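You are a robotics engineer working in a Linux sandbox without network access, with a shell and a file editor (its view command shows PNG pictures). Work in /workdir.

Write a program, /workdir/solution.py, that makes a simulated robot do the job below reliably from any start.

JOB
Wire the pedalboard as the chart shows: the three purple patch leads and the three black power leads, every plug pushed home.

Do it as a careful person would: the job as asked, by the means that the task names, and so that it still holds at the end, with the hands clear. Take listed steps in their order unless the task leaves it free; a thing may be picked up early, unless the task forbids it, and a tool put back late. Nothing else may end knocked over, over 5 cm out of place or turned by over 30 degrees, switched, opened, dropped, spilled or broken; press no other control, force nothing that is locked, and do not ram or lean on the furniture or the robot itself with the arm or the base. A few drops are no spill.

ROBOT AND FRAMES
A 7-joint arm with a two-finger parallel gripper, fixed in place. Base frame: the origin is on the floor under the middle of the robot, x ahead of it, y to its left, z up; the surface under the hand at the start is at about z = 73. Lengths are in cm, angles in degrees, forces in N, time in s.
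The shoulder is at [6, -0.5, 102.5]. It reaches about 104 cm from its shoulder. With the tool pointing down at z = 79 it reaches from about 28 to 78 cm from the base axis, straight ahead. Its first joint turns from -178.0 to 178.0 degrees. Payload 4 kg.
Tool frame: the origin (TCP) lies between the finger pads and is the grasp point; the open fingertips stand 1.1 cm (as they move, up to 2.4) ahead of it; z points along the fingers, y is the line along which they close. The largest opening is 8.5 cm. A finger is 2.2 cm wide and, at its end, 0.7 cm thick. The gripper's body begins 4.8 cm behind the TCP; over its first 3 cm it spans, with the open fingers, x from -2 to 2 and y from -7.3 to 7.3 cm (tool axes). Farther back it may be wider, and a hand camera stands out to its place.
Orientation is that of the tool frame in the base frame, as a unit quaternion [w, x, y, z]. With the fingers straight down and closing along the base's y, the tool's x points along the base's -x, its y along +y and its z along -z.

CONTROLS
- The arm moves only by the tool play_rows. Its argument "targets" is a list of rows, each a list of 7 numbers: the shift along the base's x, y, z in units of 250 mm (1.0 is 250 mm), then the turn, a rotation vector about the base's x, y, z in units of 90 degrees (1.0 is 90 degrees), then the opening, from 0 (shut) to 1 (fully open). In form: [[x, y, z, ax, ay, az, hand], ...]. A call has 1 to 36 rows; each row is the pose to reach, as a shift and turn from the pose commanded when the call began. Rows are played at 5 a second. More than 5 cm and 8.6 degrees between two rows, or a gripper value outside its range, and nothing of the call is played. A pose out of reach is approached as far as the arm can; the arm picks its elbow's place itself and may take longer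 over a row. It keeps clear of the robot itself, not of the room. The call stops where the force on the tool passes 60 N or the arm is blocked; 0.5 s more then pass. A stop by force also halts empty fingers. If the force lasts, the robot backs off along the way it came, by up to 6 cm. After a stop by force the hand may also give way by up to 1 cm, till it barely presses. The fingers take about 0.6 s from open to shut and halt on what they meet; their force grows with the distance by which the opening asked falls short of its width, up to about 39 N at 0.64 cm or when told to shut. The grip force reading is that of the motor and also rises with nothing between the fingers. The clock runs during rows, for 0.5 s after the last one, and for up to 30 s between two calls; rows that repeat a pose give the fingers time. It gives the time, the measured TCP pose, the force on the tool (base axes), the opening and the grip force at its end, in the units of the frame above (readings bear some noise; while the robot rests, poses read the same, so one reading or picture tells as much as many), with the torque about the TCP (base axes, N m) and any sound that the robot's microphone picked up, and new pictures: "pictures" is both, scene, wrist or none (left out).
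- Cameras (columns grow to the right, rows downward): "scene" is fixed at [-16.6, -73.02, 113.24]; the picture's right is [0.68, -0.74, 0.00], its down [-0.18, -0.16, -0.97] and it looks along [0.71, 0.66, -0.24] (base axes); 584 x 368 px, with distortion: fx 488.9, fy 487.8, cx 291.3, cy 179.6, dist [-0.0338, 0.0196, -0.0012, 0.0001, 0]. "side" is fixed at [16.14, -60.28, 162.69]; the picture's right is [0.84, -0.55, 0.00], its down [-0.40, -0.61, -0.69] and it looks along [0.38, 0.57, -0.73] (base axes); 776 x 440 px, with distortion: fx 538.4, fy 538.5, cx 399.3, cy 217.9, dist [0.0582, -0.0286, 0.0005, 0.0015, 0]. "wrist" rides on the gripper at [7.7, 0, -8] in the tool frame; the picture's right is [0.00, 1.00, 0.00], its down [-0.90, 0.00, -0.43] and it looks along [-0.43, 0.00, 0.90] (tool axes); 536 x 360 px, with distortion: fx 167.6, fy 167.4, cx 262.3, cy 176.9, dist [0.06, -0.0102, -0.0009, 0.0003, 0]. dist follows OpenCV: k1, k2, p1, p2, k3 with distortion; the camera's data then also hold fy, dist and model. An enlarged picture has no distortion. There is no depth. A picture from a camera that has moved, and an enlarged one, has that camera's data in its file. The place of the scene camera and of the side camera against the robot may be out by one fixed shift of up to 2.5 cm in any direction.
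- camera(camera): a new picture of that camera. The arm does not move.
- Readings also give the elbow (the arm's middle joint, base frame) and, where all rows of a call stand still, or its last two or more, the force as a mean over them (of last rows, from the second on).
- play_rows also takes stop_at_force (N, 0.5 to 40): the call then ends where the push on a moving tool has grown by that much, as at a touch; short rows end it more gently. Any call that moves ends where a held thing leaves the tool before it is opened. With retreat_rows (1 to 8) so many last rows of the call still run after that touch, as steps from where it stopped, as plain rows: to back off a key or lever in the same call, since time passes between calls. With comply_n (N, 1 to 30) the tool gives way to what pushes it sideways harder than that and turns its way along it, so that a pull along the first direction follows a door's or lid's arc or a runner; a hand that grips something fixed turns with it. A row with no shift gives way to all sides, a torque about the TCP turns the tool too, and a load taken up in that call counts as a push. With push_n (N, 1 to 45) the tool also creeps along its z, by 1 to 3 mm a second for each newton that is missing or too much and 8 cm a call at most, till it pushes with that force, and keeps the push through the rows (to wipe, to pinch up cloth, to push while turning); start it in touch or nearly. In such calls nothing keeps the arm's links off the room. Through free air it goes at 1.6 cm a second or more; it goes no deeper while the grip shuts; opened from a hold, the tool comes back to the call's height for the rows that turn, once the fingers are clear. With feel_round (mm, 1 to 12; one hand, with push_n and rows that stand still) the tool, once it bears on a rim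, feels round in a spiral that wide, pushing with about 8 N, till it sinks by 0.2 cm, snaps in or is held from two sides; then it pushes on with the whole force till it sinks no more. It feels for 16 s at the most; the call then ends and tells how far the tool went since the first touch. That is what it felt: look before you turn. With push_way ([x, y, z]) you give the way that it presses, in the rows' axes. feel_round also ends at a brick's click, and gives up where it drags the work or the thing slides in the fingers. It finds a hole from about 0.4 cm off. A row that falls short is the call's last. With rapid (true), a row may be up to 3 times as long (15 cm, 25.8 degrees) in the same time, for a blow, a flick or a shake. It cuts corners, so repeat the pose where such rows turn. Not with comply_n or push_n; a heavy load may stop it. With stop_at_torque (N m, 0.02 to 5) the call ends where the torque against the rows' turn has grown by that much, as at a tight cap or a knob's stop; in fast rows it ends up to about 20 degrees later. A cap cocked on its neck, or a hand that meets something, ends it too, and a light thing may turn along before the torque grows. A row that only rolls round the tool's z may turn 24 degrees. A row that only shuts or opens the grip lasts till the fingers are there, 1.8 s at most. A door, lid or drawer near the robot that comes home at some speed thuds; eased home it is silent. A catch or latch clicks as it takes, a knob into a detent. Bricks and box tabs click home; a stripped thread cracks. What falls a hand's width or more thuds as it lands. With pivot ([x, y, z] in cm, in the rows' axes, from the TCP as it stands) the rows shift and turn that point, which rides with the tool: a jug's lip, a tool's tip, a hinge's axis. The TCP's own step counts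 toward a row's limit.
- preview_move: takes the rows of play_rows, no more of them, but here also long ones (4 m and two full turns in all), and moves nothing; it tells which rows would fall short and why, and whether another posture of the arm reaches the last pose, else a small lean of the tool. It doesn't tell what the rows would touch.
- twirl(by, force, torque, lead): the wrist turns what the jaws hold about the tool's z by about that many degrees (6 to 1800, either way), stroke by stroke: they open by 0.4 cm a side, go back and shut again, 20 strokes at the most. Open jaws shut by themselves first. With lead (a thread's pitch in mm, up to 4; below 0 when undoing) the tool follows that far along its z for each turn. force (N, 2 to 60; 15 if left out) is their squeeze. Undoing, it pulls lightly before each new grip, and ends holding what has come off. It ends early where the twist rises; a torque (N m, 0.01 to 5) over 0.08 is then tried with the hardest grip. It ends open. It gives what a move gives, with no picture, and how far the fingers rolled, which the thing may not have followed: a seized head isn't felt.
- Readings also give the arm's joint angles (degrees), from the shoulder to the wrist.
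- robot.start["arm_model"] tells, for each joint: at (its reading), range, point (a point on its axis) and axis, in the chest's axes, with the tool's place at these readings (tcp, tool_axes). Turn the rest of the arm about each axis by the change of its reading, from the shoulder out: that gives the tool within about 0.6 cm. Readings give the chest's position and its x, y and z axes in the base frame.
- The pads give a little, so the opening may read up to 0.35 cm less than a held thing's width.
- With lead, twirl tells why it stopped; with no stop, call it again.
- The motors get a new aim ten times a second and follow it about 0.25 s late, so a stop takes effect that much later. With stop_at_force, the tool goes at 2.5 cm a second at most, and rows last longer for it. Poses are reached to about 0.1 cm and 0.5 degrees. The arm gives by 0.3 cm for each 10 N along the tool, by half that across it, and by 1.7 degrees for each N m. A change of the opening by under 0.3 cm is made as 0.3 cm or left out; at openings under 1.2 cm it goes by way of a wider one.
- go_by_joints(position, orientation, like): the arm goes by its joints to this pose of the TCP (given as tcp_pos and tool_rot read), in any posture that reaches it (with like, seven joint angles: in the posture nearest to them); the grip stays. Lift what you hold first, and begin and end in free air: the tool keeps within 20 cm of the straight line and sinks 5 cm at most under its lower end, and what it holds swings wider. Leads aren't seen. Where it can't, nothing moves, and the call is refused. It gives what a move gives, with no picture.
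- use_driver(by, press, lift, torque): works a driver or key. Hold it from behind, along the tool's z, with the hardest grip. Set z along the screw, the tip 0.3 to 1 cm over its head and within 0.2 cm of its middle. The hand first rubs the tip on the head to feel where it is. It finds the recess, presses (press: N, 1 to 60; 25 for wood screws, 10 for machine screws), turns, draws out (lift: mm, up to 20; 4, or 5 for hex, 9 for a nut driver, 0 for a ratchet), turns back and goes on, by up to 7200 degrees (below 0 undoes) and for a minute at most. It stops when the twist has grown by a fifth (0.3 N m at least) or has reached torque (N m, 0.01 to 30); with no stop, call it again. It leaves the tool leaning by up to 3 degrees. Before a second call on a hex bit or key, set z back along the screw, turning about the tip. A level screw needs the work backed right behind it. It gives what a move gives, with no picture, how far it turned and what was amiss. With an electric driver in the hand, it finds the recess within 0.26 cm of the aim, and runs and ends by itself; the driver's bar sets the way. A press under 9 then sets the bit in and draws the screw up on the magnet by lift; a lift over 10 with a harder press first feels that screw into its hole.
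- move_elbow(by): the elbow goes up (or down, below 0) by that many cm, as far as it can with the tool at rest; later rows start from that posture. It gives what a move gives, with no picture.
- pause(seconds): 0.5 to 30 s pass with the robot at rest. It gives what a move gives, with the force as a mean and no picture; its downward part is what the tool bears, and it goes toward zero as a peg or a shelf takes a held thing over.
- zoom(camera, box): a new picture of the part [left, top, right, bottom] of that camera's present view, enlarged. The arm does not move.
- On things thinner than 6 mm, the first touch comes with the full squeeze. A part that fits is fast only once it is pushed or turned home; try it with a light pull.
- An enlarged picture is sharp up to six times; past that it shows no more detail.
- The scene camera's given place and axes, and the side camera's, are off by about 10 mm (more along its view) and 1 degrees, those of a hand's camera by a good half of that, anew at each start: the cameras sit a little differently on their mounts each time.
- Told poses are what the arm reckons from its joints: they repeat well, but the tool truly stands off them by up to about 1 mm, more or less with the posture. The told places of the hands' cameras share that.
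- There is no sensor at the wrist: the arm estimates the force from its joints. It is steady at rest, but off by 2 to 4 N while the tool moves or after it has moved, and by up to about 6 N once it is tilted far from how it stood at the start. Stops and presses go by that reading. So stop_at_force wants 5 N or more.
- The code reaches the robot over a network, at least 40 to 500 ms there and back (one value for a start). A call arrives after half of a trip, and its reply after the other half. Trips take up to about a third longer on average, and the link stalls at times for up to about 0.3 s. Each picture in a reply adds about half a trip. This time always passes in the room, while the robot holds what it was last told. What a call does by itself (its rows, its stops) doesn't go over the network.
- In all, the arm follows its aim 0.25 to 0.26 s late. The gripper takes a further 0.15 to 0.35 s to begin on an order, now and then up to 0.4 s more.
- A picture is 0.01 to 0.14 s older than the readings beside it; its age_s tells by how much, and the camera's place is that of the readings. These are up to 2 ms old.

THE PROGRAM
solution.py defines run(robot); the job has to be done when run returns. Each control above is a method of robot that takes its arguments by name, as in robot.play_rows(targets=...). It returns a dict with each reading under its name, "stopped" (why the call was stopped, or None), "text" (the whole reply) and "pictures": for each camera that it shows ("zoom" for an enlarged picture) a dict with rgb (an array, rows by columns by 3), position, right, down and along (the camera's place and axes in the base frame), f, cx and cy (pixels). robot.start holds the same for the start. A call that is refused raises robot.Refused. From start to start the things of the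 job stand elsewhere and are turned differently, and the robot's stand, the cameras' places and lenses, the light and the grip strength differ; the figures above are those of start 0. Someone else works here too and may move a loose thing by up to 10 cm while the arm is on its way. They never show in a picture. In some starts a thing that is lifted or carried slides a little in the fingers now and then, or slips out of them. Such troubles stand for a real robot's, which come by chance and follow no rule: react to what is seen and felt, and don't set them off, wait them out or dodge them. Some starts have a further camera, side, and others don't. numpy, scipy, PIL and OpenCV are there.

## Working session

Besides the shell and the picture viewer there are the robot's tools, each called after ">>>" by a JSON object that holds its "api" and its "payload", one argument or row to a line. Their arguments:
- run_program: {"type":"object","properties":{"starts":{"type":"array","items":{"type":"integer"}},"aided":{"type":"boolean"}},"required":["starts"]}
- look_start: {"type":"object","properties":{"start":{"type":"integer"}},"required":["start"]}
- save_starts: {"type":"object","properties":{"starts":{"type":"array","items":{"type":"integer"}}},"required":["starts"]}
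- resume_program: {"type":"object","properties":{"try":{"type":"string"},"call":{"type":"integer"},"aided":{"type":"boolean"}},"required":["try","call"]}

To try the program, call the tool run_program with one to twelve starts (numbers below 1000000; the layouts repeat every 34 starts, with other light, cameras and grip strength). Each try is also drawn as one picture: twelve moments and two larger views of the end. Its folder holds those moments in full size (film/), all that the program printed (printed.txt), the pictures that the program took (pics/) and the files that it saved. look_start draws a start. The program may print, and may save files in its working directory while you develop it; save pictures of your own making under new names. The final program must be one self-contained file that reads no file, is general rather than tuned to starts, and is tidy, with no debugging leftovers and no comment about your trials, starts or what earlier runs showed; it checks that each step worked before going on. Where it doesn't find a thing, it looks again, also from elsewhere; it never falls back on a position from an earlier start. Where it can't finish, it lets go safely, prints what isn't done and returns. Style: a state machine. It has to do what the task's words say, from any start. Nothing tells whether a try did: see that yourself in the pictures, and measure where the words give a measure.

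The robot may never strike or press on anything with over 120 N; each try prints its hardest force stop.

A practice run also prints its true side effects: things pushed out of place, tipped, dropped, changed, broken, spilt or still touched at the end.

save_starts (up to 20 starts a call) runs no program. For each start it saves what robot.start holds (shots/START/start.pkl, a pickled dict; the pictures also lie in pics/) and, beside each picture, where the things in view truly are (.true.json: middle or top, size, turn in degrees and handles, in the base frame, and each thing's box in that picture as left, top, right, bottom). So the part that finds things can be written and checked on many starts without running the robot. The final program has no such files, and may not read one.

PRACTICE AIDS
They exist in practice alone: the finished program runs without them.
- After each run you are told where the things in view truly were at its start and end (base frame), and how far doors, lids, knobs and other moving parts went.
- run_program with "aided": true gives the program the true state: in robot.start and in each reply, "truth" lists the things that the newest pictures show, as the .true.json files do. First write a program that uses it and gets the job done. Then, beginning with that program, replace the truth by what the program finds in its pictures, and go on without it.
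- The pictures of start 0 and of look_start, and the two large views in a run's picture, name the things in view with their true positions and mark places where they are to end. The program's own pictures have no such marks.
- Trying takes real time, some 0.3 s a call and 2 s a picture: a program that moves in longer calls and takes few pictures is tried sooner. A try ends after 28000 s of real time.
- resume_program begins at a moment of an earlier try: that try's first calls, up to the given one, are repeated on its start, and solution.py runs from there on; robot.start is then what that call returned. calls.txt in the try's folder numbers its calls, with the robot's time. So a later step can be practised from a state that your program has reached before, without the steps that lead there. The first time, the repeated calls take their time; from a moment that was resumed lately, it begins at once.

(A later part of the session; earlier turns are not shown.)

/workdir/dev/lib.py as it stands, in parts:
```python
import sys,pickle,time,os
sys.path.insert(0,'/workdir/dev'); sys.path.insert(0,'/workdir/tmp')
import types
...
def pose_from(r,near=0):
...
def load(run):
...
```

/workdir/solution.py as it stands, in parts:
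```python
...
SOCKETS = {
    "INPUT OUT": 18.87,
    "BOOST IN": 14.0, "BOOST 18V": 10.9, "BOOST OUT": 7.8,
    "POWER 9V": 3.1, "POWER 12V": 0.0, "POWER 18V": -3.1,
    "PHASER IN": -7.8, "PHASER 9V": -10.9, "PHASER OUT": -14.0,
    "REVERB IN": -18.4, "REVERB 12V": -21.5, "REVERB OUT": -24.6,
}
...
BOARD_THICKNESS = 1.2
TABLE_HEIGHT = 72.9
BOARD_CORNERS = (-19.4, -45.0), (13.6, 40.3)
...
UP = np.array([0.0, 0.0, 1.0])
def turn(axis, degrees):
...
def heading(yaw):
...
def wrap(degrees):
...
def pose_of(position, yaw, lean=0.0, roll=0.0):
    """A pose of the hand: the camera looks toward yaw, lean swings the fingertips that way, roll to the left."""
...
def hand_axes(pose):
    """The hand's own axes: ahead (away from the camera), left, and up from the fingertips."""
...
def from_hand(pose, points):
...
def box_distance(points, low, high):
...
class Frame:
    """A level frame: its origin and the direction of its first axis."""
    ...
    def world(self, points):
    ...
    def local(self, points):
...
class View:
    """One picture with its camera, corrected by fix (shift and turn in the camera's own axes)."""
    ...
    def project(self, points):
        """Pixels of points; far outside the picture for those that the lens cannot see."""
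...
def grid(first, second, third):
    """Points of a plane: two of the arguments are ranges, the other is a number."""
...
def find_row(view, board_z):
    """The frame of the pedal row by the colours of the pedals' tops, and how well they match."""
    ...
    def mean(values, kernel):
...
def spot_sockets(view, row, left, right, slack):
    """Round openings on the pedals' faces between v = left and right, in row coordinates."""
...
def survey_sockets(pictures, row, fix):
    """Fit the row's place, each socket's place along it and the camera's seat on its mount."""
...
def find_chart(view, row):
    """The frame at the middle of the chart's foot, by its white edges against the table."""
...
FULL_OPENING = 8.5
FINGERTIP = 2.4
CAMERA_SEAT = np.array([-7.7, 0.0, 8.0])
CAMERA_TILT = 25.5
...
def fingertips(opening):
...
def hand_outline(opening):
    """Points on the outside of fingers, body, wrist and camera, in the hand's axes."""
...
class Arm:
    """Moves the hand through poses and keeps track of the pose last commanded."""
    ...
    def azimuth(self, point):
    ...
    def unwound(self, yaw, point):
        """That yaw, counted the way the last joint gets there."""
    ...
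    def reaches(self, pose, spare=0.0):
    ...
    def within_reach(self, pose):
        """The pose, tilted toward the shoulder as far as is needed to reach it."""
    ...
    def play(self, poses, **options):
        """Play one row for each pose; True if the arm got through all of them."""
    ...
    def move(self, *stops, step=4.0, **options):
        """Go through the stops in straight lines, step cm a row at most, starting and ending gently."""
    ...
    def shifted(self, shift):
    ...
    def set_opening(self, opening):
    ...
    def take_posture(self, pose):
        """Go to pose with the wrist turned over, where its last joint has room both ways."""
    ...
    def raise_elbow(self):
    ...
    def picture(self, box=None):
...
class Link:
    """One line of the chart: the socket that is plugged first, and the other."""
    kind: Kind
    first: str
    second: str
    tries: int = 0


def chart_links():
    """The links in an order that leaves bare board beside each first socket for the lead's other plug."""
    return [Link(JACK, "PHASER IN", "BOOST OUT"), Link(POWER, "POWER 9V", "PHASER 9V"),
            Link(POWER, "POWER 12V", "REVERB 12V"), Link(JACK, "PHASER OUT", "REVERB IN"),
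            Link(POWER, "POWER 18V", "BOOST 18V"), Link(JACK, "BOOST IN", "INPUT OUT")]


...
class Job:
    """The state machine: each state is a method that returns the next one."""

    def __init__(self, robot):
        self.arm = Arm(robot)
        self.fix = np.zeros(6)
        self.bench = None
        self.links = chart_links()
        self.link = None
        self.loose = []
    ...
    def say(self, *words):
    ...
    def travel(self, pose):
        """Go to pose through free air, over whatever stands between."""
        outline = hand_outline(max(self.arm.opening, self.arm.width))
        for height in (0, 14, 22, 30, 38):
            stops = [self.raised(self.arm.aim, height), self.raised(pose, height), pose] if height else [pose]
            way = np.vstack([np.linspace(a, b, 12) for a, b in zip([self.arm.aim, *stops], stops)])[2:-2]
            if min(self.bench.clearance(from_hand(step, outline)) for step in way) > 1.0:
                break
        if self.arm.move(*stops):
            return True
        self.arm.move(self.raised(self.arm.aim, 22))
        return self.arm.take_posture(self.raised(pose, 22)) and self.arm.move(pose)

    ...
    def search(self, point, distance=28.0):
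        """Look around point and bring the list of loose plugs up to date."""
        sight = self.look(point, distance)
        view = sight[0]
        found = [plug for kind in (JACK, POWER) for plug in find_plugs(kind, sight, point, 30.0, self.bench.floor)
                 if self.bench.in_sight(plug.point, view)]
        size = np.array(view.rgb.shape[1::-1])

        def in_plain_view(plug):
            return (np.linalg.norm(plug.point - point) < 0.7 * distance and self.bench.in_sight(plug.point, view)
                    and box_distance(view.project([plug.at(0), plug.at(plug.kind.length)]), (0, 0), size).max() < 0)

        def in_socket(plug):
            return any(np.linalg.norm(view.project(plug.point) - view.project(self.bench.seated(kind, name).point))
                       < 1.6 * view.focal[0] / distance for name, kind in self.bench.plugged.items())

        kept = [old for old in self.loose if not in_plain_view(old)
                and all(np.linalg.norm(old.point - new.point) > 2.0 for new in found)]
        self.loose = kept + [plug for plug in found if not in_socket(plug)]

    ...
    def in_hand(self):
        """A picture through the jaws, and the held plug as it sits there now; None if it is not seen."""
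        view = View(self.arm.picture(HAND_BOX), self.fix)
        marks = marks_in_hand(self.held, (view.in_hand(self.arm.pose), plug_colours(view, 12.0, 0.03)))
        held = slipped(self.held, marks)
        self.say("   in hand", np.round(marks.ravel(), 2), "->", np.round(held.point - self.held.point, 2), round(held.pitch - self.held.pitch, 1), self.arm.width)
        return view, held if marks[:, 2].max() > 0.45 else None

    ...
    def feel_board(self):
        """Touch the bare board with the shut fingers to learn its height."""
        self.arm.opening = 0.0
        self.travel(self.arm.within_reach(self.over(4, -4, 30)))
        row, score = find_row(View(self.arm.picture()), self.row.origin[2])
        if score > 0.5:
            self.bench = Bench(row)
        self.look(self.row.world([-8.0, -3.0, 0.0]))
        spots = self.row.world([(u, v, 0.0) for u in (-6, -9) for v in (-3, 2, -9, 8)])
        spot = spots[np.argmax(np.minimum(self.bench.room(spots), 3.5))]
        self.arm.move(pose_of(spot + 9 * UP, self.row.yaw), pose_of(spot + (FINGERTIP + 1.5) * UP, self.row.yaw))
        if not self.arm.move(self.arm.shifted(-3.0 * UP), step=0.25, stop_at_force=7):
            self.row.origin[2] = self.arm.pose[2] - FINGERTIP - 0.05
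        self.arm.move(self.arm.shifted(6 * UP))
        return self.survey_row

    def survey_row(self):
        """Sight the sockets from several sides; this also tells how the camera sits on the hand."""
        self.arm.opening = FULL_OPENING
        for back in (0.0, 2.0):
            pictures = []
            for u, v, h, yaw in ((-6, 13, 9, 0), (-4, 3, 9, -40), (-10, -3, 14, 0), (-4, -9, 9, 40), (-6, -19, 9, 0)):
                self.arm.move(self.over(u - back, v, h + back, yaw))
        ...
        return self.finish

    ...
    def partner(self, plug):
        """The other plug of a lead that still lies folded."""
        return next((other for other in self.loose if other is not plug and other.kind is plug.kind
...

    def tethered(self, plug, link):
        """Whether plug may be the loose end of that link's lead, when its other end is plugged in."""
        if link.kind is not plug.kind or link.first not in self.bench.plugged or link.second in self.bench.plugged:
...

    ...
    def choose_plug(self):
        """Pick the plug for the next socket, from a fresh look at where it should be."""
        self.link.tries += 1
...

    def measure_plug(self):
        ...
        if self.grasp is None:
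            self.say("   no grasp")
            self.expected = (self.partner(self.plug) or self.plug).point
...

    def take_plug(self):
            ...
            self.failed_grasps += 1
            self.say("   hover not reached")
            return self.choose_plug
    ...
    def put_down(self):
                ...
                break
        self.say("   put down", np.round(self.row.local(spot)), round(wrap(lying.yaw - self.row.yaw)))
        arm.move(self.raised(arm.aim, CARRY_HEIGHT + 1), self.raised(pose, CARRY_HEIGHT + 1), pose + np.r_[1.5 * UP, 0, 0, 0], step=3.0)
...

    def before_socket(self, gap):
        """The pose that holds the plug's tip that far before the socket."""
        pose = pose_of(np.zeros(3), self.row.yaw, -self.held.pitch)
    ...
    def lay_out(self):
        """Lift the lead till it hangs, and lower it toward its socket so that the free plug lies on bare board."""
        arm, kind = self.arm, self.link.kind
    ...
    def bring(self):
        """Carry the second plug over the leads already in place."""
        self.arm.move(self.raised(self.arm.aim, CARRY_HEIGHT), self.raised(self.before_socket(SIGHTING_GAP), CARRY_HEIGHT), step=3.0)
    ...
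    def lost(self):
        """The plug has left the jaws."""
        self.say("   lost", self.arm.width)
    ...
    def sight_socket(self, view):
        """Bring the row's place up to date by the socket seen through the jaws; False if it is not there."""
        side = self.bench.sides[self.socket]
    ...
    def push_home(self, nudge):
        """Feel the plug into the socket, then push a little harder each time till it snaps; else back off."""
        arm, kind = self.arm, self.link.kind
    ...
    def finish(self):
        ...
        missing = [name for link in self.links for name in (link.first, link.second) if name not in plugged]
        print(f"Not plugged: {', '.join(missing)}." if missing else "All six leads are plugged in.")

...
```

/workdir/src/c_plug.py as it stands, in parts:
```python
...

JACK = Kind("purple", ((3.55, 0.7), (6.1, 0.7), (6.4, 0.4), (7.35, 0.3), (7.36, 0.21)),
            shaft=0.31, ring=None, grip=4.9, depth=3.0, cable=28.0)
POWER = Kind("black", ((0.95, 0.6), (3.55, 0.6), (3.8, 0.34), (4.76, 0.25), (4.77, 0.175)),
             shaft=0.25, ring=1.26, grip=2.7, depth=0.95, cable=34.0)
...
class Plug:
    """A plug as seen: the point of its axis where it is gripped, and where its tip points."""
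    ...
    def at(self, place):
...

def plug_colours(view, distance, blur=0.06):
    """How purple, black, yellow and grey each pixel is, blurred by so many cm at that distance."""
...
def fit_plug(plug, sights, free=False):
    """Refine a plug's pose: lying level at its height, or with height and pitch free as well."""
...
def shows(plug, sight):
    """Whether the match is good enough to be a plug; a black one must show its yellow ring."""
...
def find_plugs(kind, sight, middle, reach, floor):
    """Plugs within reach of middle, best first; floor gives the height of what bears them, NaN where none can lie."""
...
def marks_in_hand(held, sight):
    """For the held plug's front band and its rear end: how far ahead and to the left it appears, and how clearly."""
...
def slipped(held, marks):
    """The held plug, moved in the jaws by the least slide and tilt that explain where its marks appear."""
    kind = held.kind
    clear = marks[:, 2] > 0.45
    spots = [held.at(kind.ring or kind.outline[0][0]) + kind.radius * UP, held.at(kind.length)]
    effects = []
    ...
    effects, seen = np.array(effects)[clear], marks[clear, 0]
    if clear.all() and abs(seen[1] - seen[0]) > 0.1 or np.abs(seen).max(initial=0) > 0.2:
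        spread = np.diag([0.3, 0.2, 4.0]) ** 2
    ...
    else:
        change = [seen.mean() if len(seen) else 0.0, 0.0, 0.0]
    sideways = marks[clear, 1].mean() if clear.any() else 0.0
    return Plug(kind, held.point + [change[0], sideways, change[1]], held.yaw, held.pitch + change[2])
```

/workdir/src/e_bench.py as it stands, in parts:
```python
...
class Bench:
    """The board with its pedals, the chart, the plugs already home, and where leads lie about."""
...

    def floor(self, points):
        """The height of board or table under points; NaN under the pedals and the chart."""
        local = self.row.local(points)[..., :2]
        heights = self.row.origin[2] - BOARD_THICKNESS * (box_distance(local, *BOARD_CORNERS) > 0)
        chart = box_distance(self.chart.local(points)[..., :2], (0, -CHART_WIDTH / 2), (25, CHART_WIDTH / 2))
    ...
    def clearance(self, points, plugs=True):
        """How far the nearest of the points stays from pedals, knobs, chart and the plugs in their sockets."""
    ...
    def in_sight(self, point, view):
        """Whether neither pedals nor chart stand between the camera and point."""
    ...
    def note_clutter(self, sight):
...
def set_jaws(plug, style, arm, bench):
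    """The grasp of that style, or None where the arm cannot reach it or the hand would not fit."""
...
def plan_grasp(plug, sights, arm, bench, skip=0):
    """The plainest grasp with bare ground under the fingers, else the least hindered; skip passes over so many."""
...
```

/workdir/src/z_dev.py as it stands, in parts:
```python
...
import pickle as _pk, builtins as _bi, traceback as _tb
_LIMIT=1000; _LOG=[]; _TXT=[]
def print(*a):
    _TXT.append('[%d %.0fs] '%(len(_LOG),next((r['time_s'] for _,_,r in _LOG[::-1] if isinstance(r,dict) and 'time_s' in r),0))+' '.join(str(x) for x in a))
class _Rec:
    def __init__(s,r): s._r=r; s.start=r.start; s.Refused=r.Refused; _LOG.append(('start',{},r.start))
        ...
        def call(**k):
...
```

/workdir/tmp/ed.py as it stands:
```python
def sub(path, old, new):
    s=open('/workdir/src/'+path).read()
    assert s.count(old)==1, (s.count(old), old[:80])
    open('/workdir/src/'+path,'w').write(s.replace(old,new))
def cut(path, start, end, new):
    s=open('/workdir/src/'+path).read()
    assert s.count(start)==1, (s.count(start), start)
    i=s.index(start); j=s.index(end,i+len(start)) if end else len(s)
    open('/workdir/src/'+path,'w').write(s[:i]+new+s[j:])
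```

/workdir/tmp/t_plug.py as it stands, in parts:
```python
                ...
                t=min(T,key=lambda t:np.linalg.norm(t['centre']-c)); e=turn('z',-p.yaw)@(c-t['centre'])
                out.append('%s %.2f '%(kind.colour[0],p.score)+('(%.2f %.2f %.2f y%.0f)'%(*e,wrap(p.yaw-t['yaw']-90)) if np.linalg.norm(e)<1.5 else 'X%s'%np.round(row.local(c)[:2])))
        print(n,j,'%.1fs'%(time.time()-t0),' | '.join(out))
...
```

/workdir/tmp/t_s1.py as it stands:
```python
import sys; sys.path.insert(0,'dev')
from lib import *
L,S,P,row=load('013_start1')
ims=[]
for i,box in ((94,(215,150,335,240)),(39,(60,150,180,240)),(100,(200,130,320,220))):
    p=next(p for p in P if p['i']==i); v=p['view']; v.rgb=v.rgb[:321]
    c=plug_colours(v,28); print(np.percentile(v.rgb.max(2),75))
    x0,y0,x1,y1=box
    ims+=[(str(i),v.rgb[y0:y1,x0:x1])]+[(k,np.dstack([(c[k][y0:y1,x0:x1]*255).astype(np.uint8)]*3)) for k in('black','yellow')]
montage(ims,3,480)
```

```bash
cd /workdir && python3 - <<'EOF'
import sys; sys.path.insert(0,'tmp')
from ed import *
sub('c_plug.py','(7.35, 0.3), (7.36, 0.21)','(7.31, 0.3), (7.32, 0.21)')
sub('c_plug.py','(4.76, 0.25), (4.77, 0.175)','(4.72, 0.25), (4.73, 0.175)')
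sub('c_plug.py','abs(seen[1] - seen[0]) > 0.1 or np.abs(seen).max(initial=0) > 0.2:','abs(seen[1] - seen[0]) > 0.11 or np.abs(seen).max(initial=0) > 0.3:')
sub('c_plug.py','sideways = marks[clear, 1].mean() if clear.any() else 0.0','sideways = marks[1, 1] if clear[1] else 0.0')
sub('c_plug.py','clear = marks[:, 2] > 0.45','clear = marks[:, 2] > (0.3, 0.75)')
sub('c_plug.py','''    kind = held.kind
    clear =''','''    kind = held.kind
    clear =''')
sub('c_plug.py','''    spots = [held.at(kind.ring''','''    if not clear.any():
        return None
    spots = [held.at(kind.ring''')
sub('c_plug.py','change = [seen.mean() if len(seen) else 0.0, 0.0, 0.0]','change = [seen.mean(), 0.0, 0.0]')
sub('c_plug.py','np.abs(seen).max(initial=0)','np.abs(seen).max()')
sub('c_plug.py','that explain where its marks appear."""','that explain its marks; None without marks."""')
s=open('src/e_bench.py').read().rstrip()+'''


def plan_rest(held, arm, bench, root):
    """Where to lay the held plug on bare board: the hand's pose and the plug as it will lie; root is its tether."""
    kind, facing = held.kind, 1 if held.yaw == 0 else -1
    places = grid(np.arange(-17.0, 10.0), np.arange(-41.0, 38.0), np.arange(-135.0, 136.0, 15.0)).reshape(-1, 3)
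    spots = bench.row.world(np.c_[places[:, :2], np.full(len(places), kind.radius)])
    yaws = arm.aim[3] + places[:, 2]
    footprint = np.array([(0, 1.2, 0), (0, -1.2, 0), *((x, 0, 0) for x in kind.grip - np.linspace(0, kind.length + 1, 6))])
    turns = Rotation.from_euler("z", yaws[:, None] + held.yaw, degrees=True).as_matrix()
    room = bench.room(spots[:, None] + footprint @ turns.transpose(0, 2, 1)).min(1)
    cost = np.linalg.norm(spots - arm.pose[:3], axis=1) + np.abs(places[:, 2]) / 10 - 25 * np.minimum(room, 2.0)
    if root is not None:
        cost += 200 * (np.linalg.norm(spots - root, axis=1) > kind.cable - 7)
    for index in np.argsort(cost):
        lying = Plug(kind, spots[index], yaws[index] + held.yaw)
        pose = pose_of(lying.point, yaws[index], -facing * held.pitch)
        pose[:3] -= from_hand(pose, held.point) - lying.point
        pose[2] += max(0.0, bench.row.origin[2] + 0.05 - from_hand(pose, fingertips(2.2))[:, 2].min())
        again = pose_of(lying.point + 9 * UP, arm.unwound(lying.yaw, lying.point))
        if arm.reaches(pose, 1.0) and arm.reaches(again, 3.0) and abs(again[3] - arm.azimuth(again)) < 110:
            outline = hand_outline(3.0)
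            if bench.clearance(np.vstack([from_hand(pose, outline), from_hand(again, outline - 7 * UP)])) > 1.0:
                break
    return pose, lying


'''
open('src/e_bench.py','w').write(s)
sub('e_bench.py','''    def floor(self, points):''','''    def on_board(self, points):
        return box_distance(self.row.local(points)[..., :2], *BOARD_CORNERS) < 0

    def floor(self, points):''')
sub('e_bench.py','BOARD_THICKNESS * (box_distance(local, *BOARD_CORNERS) > 0)','BOARD_THICKNESS * ~self.on_board(points)')
EOF
cat > src/f_job.py <<'EOF'
# ---------------------------------------------------------------- the job

@dataclass
class Link:
    """One line of the chart: the socket that is plugged first, and the other."""
    kind: Kind
    first: str
    second: str
    tries: int = 0


def chart_links():
    """The links in an order that leaves bare board beside each first socket for the lead's other plug."""
    return [Link(JACK, "PHASER IN", "BOOST OUT"), Link(POWER, "POWER 9V", "PHASER 9V"),
            Link(POWER, "POWER 12V", "REVERB 12V"), Link(JACK, "PHASER OUT", "REVERB IN"),
            Link(POWER, "POWER 18V", "BOOST 18V"), Link(JACK, "BOOST IN", "INPUT OUT")]


WIDE_BOX = (97, 0, 427, 220)
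HOVER_BOX = (190, 125, 340, 240)
HAND_BOX = (204, 160, 324, 290)
CARRY_HEIGHT = 11.5
SIGHTING_GAP = 1.5
MOST_TRIES = 14
MOST_INSPECTIONS = 4


class Job:
    """The state machine: each state is a method that returns the next one."""

    def __init__(self, robot):
        self.arm = Arm(robot)
        self.fix = np.zeros(6)
        self.bench = None
        self.links = chart_links()
        self.link = None
        self.loose = []
        self.unused = []
        self.duds = []
        self.expected = None
        self.plug = None
        self.grasp = None
        self.held = None
        self.failed_grasps = 0
        self.regrips = 0
        self.inspections = 0
        self.refusals = 0

    def run(self):
        state = self.find_board
        while state is not None:
            try:
                state = state()
            except self.arm.robot.Refused:
                self.refusals += 1
                state = self.recover if self.refusals < 8 else None
        plugged = self.bench.plugged if self.bench is not None else {}
        missing = [name for link in self.links for name in (link.first, link.second) if name not in plugged]
        print(f"Not plugged: {', '.join(missing)}." if missing else "All six leads are plugged in.")

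    # ---- the link in hand

    @property
    def row(self):
        return self.bench.row

    def open_ends(self, link):
        return [name for name in (link.first, link.second) if name not in self.bench.plugged]

    def root(self, link):
        """Where the cable of a lead with one plug home leaves that plug; else None."""
        home = [name for name in (link.first, link.second) if name in self.bench.plugged]
        return self.bench.seated(link.kind, home[0]).at(link.kind.length) if len(home) == 1 else None

    @property
    def anchored(self):
        return self.root(self.link) is not None

    @property
    def socket(self):
        return self.open_ends(self.link)[0]

    @property
    def side(self):
        return math.copysign(1.0, SOCKETS[self.link.second] - SOCKETS[self.link.first])

    # ---- moving and looking

    def over(self, u, v, h, yaw=0.0, lean=0.0):
        return pose_of(self.row.world([u, v, h]), self.row.yaw + yaw, lean)

    def raised(self, pose, height):
        return self.arm.within_reach(np.r_[pose[:2], max(pose[2], self.row.origin[2] + height), pose[3:]])

    def travel(self, pose):
        """Go to pose through free air, over whatever stands between."""
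        outline = hand_outline(max(self.arm.opening, self.arm.width))
        for height in (0, 14, 22, 30, 38):
            stops = [self.raised(self.arm.aim, height), self.raised(pose, height), pose] if height else [pose]
            way = np.vstack([np.linspace(a, b, 12) for a, b in zip([self.arm.aim, *stops], stops)])[2:-2]
            if min(self.bench.clearance(from_hand(step, outline)) for step in way) > 1.0:
                break
        if self.arm.move(*stops):
            return True
        self.arm.move(self.raised(self.arm.aim, 22))
        return self.arm.take_posture(self.raised(pose, 22)) and self.arm.move(pose)

    def sight(self, box, distance):
        """An enlarged picture, cut off above the fingers, with its colours."""
        view = View(self.arm.picture(box), self.fix)
        view.rgb = view.rgb[:int(view.centre[1] + 0.13 * view.focal[1])]
        return view, plug_colours(view, distance)

    def look(self, point, distance, aside=np.zeros(3), breadth=None):
        """A sight of point from that distance and so far aside: a wide one, or one that spans breadth."""
        arm = self.arm
        outline = hand_outline(max(arm.opening, arm.width))
        stances = [(self.row.yaw, 0), *((arm.azimuth(point), lean) for lean in range(0, 55, 6))]
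        for farther, (yaw, lean) in itertools.product((0, 5, 10), stances):
            pose = pose_of(point + aside, yaw, lean)
            pose[:3] = from_hand(pose, np.array([-0.1, 0.0, 1.0]) * (distance + farther) - CAMERA_SEAT)
            if arm.reaches(pose, spare=1.0) and self.bench.clearance(from_hand(pose, outline)) > 2.0:
                self.travel(pose)
                break
        x, y, z = (point - from_hand(arm.pose, CAMERA_SEAT)) @ hand_axes(arm.pose) @ turn("y", -CAMERA_TILT)
        if breadth is None:
            return self.sight(WIDE_BOX, math.hypot(x, y, z))
        middle = np.clip(np.array([268, 180]) - 168 * np.array([y, x]) / z, (100, 60), (436, 160))
        half = min(56.0, 84 * breadth / abs(z)) * np.array([1.5, 1.0])
        return self.sight((*(middle - half), *(middle + half)), math.hypot(x, y, z))

    def search(self, point, distance=28.0):
        """Look around point and bring the list of loose plugs up to date."""
        sight = self.look(point, distance)
        self.bench.note_clutter(sight)
        view = sight[0]
        found = [plug for kind in (JACK, POWER) for plug in find_plugs(kind, sight, point, 30.0, self.bench.floor)
                 if self.bench.in_sight(plug.point, view) and (plug.score > 0.65 or not near(plug, self.duds, 1.5))]
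        size = np.array(view.rgb.shape[1::-1])

        def in_plain_view(plug):
            return (np.linalg.norm(plug.point - point) < 0.7 * distance and self.bench.in_sight(plug.point, view)
                    and box_distance(view.project([plug.at(0), plug.at(plug.kind.length)]), (0, 0), size).max() < 0)

        def in_socket(plug):
            return any(np.linalg.norm(view.project(plug.point) - view.project(self.bench.seated(kind, name).point))
                       < 1.6 * view.focal[0] / distance for name, kind in self.bench.plugged.items())

        kept = [old for old in self.loose if not in_plain_view(old) and not near(old, found, 2.0)]
        self.loose = kept + [plug for plug in found if not in_socket(plug)]

    def search_everywhere(self):
        for u, v in ((-9, -24), (10, -34), (23, -32), (-9, -2), (-9, 22), (10, 30), (24, 28)):
            self.search(self.row.world([u, v, 0.0]))

    def in_hand(self):
        """A picture through the jaws, and the held plug as it sits there now; None if it is not seen."""
        view = View(self.arm.picture(HAND_BOX), self.fix)
        marks = marks_in_hand(self.held, (view.in_hand(self.arm.pose), plug_colours(view, 12.0, 0.03)))
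        say("   in hand %.2f d%.2f y%.2f (%.1f %.1f)" % (marks[0, 0], marks[1, 0] - marks[0, 0], marks[1, 1], *marks[:, 2]), self.arm.width)
        return view, slipped(self.held, marks)

    def gripping(self):
        return abs(self.arm.width - (2 * self.link.kind.radius - 0.1)) < 0.22

    # ---- getting to know the bench

    def find_board(self):
        arm = self.arm
        arm.move(pose_of([*arm.aim[:2], max(arm.aim[2], 116.0)], arm.aim[3]))
        for x, y, yaw in ((45, 16, 20), (45, -10, 0), (30, 35, 45), (55, 10, 10), (35, 10, 20)):
            if arm.take_posture(arm.within_reach(pose_of([x, y, 116.0], yaw))):
                row, score = find_row(View(arm.picture()), TABLE_HEIGHT + BOARD_THICKNESS)
                if score > 0.5:
                    self.bench = Bench(row)
                    return self.feel_board
        return self.finish

    def feel_board(self):
        """Touch the bare board with the shut fingers to learn its height."""
        self.arm.opening = 0.0
        self.travel(self.arm.within_reach(self.over(4, -4, 30)))
        row, score = find_row(View(self.arm.picture()), self.row.origin[2])
        if score > 0.5:
            self.bench = Bench(row)
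        self.bench.note_clutter(self.look(self.row.world([-8.0, -3.0, 0.0]), 28.0))
        spots = self.row.world([(u, v, 0.0) for u in (-6, -9) for v in (-3, 2, -9, 8)])
        spot = spots[np.argmax(np.minimum(self.bench.room(spots), 3.5))]
        self.arm.move(pose_of(spot + 9 * UP, self.row.yaw), pose_of(spot + (FINGERTIP + 1.5) * UP, self.row.yaw))
        if not self.arm.move(self.arm.shifted(-3.0 * UP), step=0.25, stop_at_force=7):
            self.row.origin[2] = self.arm.pose[2] - FINGERTIP - 0.05
        self.arm.move(self.arm.shifted(6 * UP))
        return self.survey_row

    def survey_row(self):
        """Sight the sockets from several sides; this also tells how the camera sits on the hand."""
        self.arm.opening = FULL_OPENING
        for back in (0.0, 2.0):
            pictures = []
            for u, v, h, yaw in ((-6, 13, 9, 0), (-4, 3, 9, -40), (-10, -3, 14, 0), (-4, -9, 9, 40), (-6, -19, 9, 0)):
                self.arm.move(self.over(u - back, v, h + back, yaw))
                pictures.append(self.arm.picture((112, 130, 412, 330)))
            survey = survey_sockets(pictures, self.row, self.fix)
            if survey is not None:
                self.fix, self.bench.row, self.bench.sides = survey[:3]
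                say("row", np.round(self.row.origin, 2), round(self.row.yaw, 1), np.round(survey[3:], 3))
                return self.survey_leads
        return self.finish

    def survey_leads(self):
        self.arm.opening = 3.0
        self.travel(self.arm.within_reach(self.over(2, -4, 30, lean=30)))
        self.bench.chart = find_chart(View(self.arm.picture(WIDE_BOX), self.fix), self.row) or self.bench.chart
        self.search_everywhere()
        say("chart", np.round(self.row.local(self.bench.chart.origin)), "plugs", *["%s%d,%d" % (p.kind.colour[0], *np.round(self.row.local(p.point)[:2])) for p in self.loose])
        return self.choose_link

    # ---- choosing and taking a plug

    def choose_link(self):
        waiting = [link for link in self.links if self.open_ends(link) and link.tries < MOST_TRIES]
        if not waiting:
            return self.inspect
        self.link, self.expected, self.failed_grasps = waiting[0], None, 0
        return self.choose_plug

    def partner(self, plug):
        """The other plug of a lead that still lies folded."""
        return next((other for other in self.loose if other is not plug and near(plug, [other], 5.5)
                     and abs(wrap(other.yaw - plug.yaw)) < 20), None)

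    def tethered(self, plug, link):
        """Whether plug may be the loose end of that link's lead, when its other end is plugged in."""
        root = self.root(link)
        return (link.kind is plug.kind and root is not None and not near(plug, self.unused, 1.5)
                and np.linalg.norm(plug.at(link.kind.length) - root) < link.kind.cable + 2.0)

    def best_plug(self):
        plugs = [plug for plug in self.loose if plug.kind is self.link.kind]
        if self.anchored:
            plugs = [plug for plug in plugs if self.tethered(plug, self.link)]
        else:
            plugs = [plug for plug in plugs
                     if self.partner(plug) or not any(self.tethered(plug, link) for link in self.links)]

        def cost(plug):
            partner, doubt = self.partner(plug), 40 * max(0.0, 0.65 - plug.score)
            if self.expected is not None:
                return doubt + np.linalg.norm(plug.point - self.expected) + 30 * (self.anchored and partner is not None)
            wrong_hand = partner is not None and self.side * (partner.point - plug.point) @ heading(plug.yaw + 90) < 0
            return (doubt + np.linalg.norm(plug.point - self.row.world([-12.0, 0.0, 0.0])) + 6 * wrong_hand
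                    + 25 * (not self.bench.on_board(plug.point)))

        return min(plugs, key=cost, default=None)

    def choose_plug(self):
        """Pick the plug for the next socket, from a fresh look at where it should be."""
        self.link.tries += 1
        if self.link.tries > MOST_TRIES:
            return self.choose_link
        self.arm.raise_elbow()
        known = self.best_plug()
        spot = self.expected if self.expected is not None else known and known.point
        if spot is not None:
            self.search(spot)
        if self.best_plug() is None:
            self.search_everywhere()
        self.plug = self.best_plug()
        return self.choose_plug if self.plug is None else self.measure_plug

    def measure_plug(self):
        """Fix the plug in space from both its sides, and plan the grasp."""
        across = 6.0 * heading(self.plug.yaw + 90)
        sights = [self.look(self.plug.point, 22.0, aside, breadth=15.0) for aside in (across, -across)]
        level = fit_plug(self.plug, sights)
        free = fit_plug(level, sights, free=True)
        propped = abs(free.pitch) > 4.5 or abs(free.point[2] - level.point[2] - 0.08) > 0.2
        plug = free if propped and free.score > level.score + 0.03 else level
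        say(self.socket, "plug", np.round(self.row.local(level.point), 1), round(wrap(plug.yaw - self.row.yaw)), "free %.2f %.0f score %.2f %.2f" % (free.point[2] - level.point[2], free.pitch, level.score, free.score), "PROPPED" * (plug is free))
        if not any(shows(plug, sight) for sight in sights):
            self.duds.append(self.plug)
            self.loose.remove(self.plug)
            return self.choose_plug
        self.grasp = plan_grasp(plug, sights, self.arm, self.bench, self.failed_grasps)
        if self.grasp is None:
            say("   no grasp")
            self.expected = (self.partner(self.plug) or self.plug).point
            return self.choose_plug
        self.loose.remove(self.plug)
        self.plug, self.expected, self.regrips = plug, plug.point, 0
        return self.approach

    def approach(self):
        """Hover over the plug and make sure that it still lies there."""
        self.arm.opening = self.grasp.opening
        if not self.travel(self.grasp.hover):
            self.failed_grasps += 1
            say("   hover not reached")
            return self.choose_plug
        view = View(self.arm.picture(HOVER_BOX), self.fix)
        again = fit_plug(self.plug, [(view, plug_colours(view, 19.0))])
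        if again.score < 0.3 or np.linalg.norm(again.point - self.plug.point) > 0.5:
            self.failed_grasps += 1
            say("   moved", round(again.score, 2), np.round(again.point - self.plug.point, 2))
            return self.choose_plug
        self.arm.move(self.grasp.pose + 0.2 * (self.grasp.hover - self.grasp.pose))
        return self.grip

    def grip(self):
        arm, grasp = self.arm, self.grasp
        arm.move(grasp.pose, step=0.5, stop_at_force=12)
        short = (grasp.pose[:3] - arm.pose[:3]) @ hand_axes(arm.pose)
        if np.linalg.norm(short) < 0.5:
            arm.set_opening(0.0)
        say("   grasp", grasp.true, np.round([wrap(grasp.pose[3] - self.plug.yaw), *grasp.pose[4:]]), "short %.2f" % short[2], "width", arm.width)
        if not self.gripping():
            self.failed_grasps += 1
            arm.set_opening(grasp.opening)
            arm.move(grasp.hover)
            return self.choose_plug
        self.held = dataclasses.replace(grasp.held, point=grasp.held.point + short * UP)
        arm.move(grasp.hover)
        if not self.gripping():
            return self.lost
        self.failed_grasps = 0
        if not grasp.true:
            return self.put_down
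        self.in_hand()
        return self.bring if self.anchored else self.lay_out

    def put_down(self):
        """Lay the held plug on bare board and shut the jaws on it anew; or leave it there for a fresh look."""
        arm, kind = self.arm, self.link.kind
        self.link.tries += 1
        arm.move(self.raised(arm.aim, CARRY_HEIGHT + 1), step=3.0)
        self.bench.note_clutter(self.sight(WIDE_BOX, 22.0))
        pose, self.plug = plan_rest(self.held, arm, self.bench, self.root(self.link))
        say("   put down", np.round(self.row.local(self.plug.point)), round(wrap(self.plug.yaw - self.row.yaw)))
        arm.move(self.raised(pose, CARRY_HEIGHT + 1), pose + np.r_[1.5 * UP, 0, 0, 0], step=3.0)
        if not self.gripping():
            return self.lost
        arm.move(pose, step=0.5, stop_at_force=10)
        self.grasp = set_jaws(self.plug, (0, 0, 0, 0.0, 0.8), arm, self.bench)
        regrip = self.held.yaw == 0 and self.grasp is not None and self.regrips < 2 and self.link.tries < MOST_TRIES
        self.held, self.expected = None, self.plug.point
        arm.set_opening(2 * kind.radius + (0.8 if regrip else 1.5))
        if regrip:
            self.regrips += 1
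            arm.move(self.grasp.pose + np.r_[0.3 * UP, 0, 0, 0], step=1.0)
            return self.grip
        arm.move(self.raised(arm.aim, CARRY_HEIGHT))
        return self.choose_plug

    def lost(self):
        """The plug has left the jaws."""
        say("   lost", self.arm.width)
        self.expected = self.row.world([*self.row.local(self.arm.pose[:3])[:2] - [5.0, 0.0], 0.0])
        self.held = None
        self.arm.set_opening(3.0)
        self.arm.move(self.raised(self.arm.aim, 16))
        return self.choose_plug

    # ---- carrying it and pushing it home

    def before_socket(self, gap):
        """The pose that holds the plug's tip that far before the socket."""
        pose = pose_of(np.zeros(3), self.row.yaw, -self.held.pitch)
        pose[:3] = self.bench.socket(self.socket) - gap * heading(self.row.yaw) - from_hand(pose, self.held.at(0))
        return pose

    def lay_out(self):
        """Lift the lead till it hangs, and lower it toward its socket so that the free plug lies on bare board."""
        arm, kind = self.arm, self.link.kind
        end = self.raised(self.before_socket(SIGHTING_GAP), CARRY_HEIGHT)
        hang = kind.cable + kind.length - 0.5
        first, last = self.row.local(arm.aim[:3]), self.row.local(end[:3])
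        landing = np.array([-11.0, last[1] + self.side * (hang - 10.0), 0.0])
        above = np.array([landing[0] + 6.0, landing[1], hang + 1.0])
        turned = arm.aim[3] - self.row.yaw
        stops = [self.over(*first[:2], height, turned) for height in (20.0, hang + 7)]
        stops += [self.over(above[0], first[1], hang + 7, turned / 2), self.over(*above[:2], hang + 7)]
        arm.move(*map(arm.within_reach, stops), step=3.0)
        arm.play([arm.aim] * 4)
        self.loose = [plug for plug in self.loose if not near(plug, [self.plug], 6.0)]
        self.unused = [plug for plug in self.loose if self.partner(plug)]
        if not self.gripping():
            return self.lost
        arc = [self.over(*(above + (last - above) * [math.sin(angle), math.sin(angle), 1 - math.cos(angle)]))
               for angle in np.linspace(0, math.pi / 2, 10)]
        arm.move(*map(arm.within_reach, arc[:-1]), end, step=2.0)
        self.expected = self.row.world(landing - [0, 5 * self.side, 0])
        return self.plug_in if self.gripping() else self.lost

    def bring(self):
        """Carry the second plug over the leads already in place."""
        stops = self.arm.aim, self.before_socket(SIGHTING_GAP)
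        self.arm.move(*(self.raised(stop, CARRY_HEIGHT) for stop in stops), step=3.0)
        return self.plug_in if self.gripping() else self.lost

    def sight_socket(self, view):
        """Bring the row's place up to date by the socket seen through the jaws; False if it is not there."""
        side = self.bench.sides[self.socket]
        spots = spot_sockets(view, self.row, side, side, 0.9)
        if not spots:
            return False
        ray, socket = self.row.world(spots[0]) - view.position, self.bench.socket(self.socket)
        shift = view.position + ray * (socket[2] - view.position[2]) / ray[2] - socket
        say("   socket", np.round(shift @ turn("z", self.row.yaw), 2)[:2])
        self.row.origin = self.row.origin + shift
        return True

    def find_row_again(self):
        """Find the row anew, with the plug in hand, and come back over the socket."""
        lookout = self.over(-3.0, 0.3 * self.bench.sides[self.socket] - 3.0, 22.0, lean=15.0)
        self.arm.move(self.raised(self.arm.aim, CARRY_HEIGHT), self.arm.within_reach(lookout), step=3.0)
        row, score = find_row(View(self.arm.picture(), self.fix), self.row.origin[2])
        say("   refind %.2f" % score, row and (np.round(self.row.local(row.origin), 2), round(row.yaw - self.row.yaw, 1)))
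        if score > 0.45:
            self.bench.row = row
        self.arm.move(self.raised(self.before_socket(SIGHTING_GAP), CARRY_HEIGHT), step=3.0)

    def plug_in(self):
        """Line the plug up with its socket by a look through the jaws, and push; a miss is tried higher and lower."""
        arm, kind = self.arm, self.link.kind
        for upward in (0.0, 0.15, -0.15):
            if not arm.move(self.before_socket(SIGHTING_GAP), step=1.0, stop_at_force=18):
                self.find_row_again()
                continue
            view, held = self.in_hand()
            if not self.gripping():
                return self.lost
            if held is None or not (-0.4 < held.point[0] < 0.7 and abs(held.pitch - self.held.pitch) < 9):
                self.held = held or self.held
                break
            if not self.sight_socket(view):
                self.find_row_again()
                continue
            self.held = held
            if self.push_home(upward):
                self.bench.plugged[self.socket] = kind
                self.held = None
                arm.set_opening(arm.width + 0.7)
                arm.move(self.raised(arm.aim, CARRY_HEIGHT + 2), step=3.0)
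                return self.choose_plug if self.open_ends(self.link) else self.choose_link
        return self.put_down

    def push_home(self, upward):
        """Feel the plug into the socket, then push a little harder each time till it snaps; else back off."""
        arm, kind = self.arm, self.link.kind
        ahead, face = np.r_[heading(self.row.yaw), 0, 0, 0], self.before_socket(0.0) + np.r_[upward * UP, 0, 0, 0]
        if not arm.move(face - 0.6 * ahead):
            return False
        rest, arm.sounds = arm.force.copy(), ""
        arm.play([face + ahead * depth for depth in np.arange(-0.3, kind.depth, 0.25)], stop_at_force=9)
        depth = (arm.pose - face) @ ahead
        say("   stop %.2f" % depth)
        hardest = 16.0 if self.link.tries < 6 else 24.0
        for lead in np.arange(0.55, 1.6, 0.2) if depth > kind.depth - 1.45 else ():
            way = kind.depth + lead - (arm.aim - face) @ ahead
            arm.play([arm.aim + ahead * step for step in np.linspace(0, way, 2 + int(4 * abs(way)))])
            depth, push = (arm.pose - face) @ ahead, (rest - arm.force) @ ahead[:3]
            say("   press %.2f %.0f %.0f" % (depth, push, arm.force[2] - rest[2]), arm.sounds.strip())
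            if "snap" in arm.sounds or push > hardest or depth > kind.depth + 0.6:
                break
        home = "snap" in arm.sounds
        arm.play([arm.aim - ahead * ((arm.aim - arm.pose) @ ahead - 0.1)])
        if not home:
            say("   MISS")
            arm.move(face - SIGHTING_GAP * ahead, step=0.6)
        return home

    # ---- the end

    def see_seated(self, names, aside):
        """For those of the named sockets whose plug is seen, how far it stands out beyond its place."""
        middle = np.mean([self.bench.socket(name) for name in names], 0) - 2.0 * heading(self.row.yaw)
        sight = self.look(middle, 20.0, aside * heading(self.row.yaw + 90), breadth=14.0)
        gaps = {}
        for name in names:
            seated = self.bench.seated(self.bench.plugged[name], name)
            guesses = [dataclasses.replace(seated, point=seated.point - out * seated.axis)
                       for out in np.arange(0.0, seated.kind.depth, 0.7)]
            seen = max((fit_plug(guess, [sight]) for guess in guesses), key=lambda plug: plug.score)
            out, sideways, _ = self.row.local(seated.point) - self.row.local(seen.point)
            say("   seat", name, "%.2f %.2f %.2f" % (out, sideways, seen.score))
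            if seen.score > 0.45 and abs(sideways) < 0.6:
                gaps[name] = out
        return gaps

    def inspect(self):
        """Look at every plug in its socket once more, and see to any that has come loose."""
        plugged, gaps = self.bench.plugged, {}
        for aside, (right, left) in itertools.product((0.0, 6.0, -6.0), ((5.0, 30.0), (-9.0, 5.0), (-30.0, -9.0))):
            names = [name for name in plugged if name not in gaps and right < SOCKETS[name] < left]
            if names:
                gaps.update(self.see_seated(names, aside))
        self.inspections += 1
        usual = np.median(list(gaps.values()) or 0.0)
        loose = [name for name in gaps if gaps[name] - usual > 0.4]
        gone = [name for name in plugged if name not in gaps]
        for name in gone + loose[:1]:
            del plugged[name]
        if self.inspections >= MOST_INSPECTIONS or not (gone or loose):
            return self.finish
        if not loose:
            return self.choose_link
        self.link = next(link for link in self.links if loose[0] in (link.first, link.second))
        seated = self.bench.seated(self.link.kind, loose[0])
        self.plug = dataclasses.replace(seated, point=seated.point - gaps[loose[0]] * seated.axis)
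        return self.draw_out

    def draw_out(self):
        """Draw a plug that stands loose out of its socket, to push it in anew."""
        arm, kind = self.arm, self.link.kind
        self.held = Plug(kind, (0.7 - FINGERTIP) * UP, 0.0)
        pose = pose_of(self.plug.point - self.held.point, self.row.yaw)
        arm.opening = 2 * kind.radius + 0.7
        if self.travel(self.raised(pose, CARRY_HEIGHT)) and arm.move(pose, step=0.5, stop_at_force=12):
            arm.set_opening(0.0)
            arm.move(arm.shifted(-(kind.depth + 1.0) * heading(self.row.yaw)), step=0.6)
        return self.bring if self.gripping() else self.lost

    def recover(self):
        """Go on after the robot has refused a call."""
        self.arm.aim = self.arm.pose
        if self.link is None:
            return self.find_board
        return self.choose_link if self.held is None else self.put_down

    def finish(self):
        if self.bench is not None:
            self.arm.move(self.raised(self.arm.aim, 28))


def run(robot):
    Job(robot).run()
EOF
python3 - <<'EOF'
import sys; sys.path.insert(0,'/workdir/tmp')
from ed import *
sub('c_plug.py','''def plug_colours(''','''def near(plug, others, distance):
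    """Whether one of the others is of the same kind and lies within that distance of plug."""
    return any(other.kind is plug.kind and np.linalg.norm(other.point - plug.point) < distance for other in others)


def plug_colours(''')
sub('z_dev.py','class _Rec:','say=print\nclass _Rec:')
sub('z_dev.py','_LIMIT=1000','_LIMIT=1300')
EOF
cat build.sh; cat > build.sh <<'EOF'
#!/bin/bash
cd /workdir
if [ "$1" = final ]; then cat src/[a-y]_*.py | grep -v '^ *say(' > solution.py; else cat src/[a-y]_*.py src/z_dev.py > solution.py; fi
python3 -m py_compile solution.py && wc -l solution.py
EOF
./build.sh; python3 -m pyflakes solution.py 2>&1 | head
cat > tmp/t_rest.py <<'EOF'
import sys; sys.path.insert(0,'dev')
from lib import *
L,S,P,row=load('013_start2')
class R: start=L[0][2]
arm=Arm(R); b=Bench(row); b.chart=Frame(*S['chart'])
for i in (274,300):
    arm.pose=arm.aim=pose_from(L[i][2] if 'tcp_pos' in L[i][2] else L[i-1][2]); t=time.time()
    pose,l=plan_rest(Plug(POWER,np.array([0,0,-1.8]),0.0),arm,b,None); print(row.local(arm.pose[:3]),arm.pose[3],row.local(l.point),l.yaw,time.time()-t)
EOF
python3 tmp/t_rest.py; python3 tmp/t_s1.py >/dev/null
```

```text
#!/bin/bash
cd /workdir; cat src/[a-y]_*.py > solution.py; [ "$1" = final ] || cat src/z_dev.py >> solution.py; python3 -m py_compile solution.py && python3 -m pyflakes solution.py 2>/dev/null; wc -l solution.py
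1374 solution.py
python3.13: No module named pyflakes
[ 26.02 -22.78   8.6 ] 105.85797080247404 [  9.  -32.    0.6] 60.85797080247404 0.05279421806335449
[-3.23 -3.13  5.97] 0.11082341984578666 [-6.  -3.   0.6] 0.11082341984578666 0.03027963638305664
```

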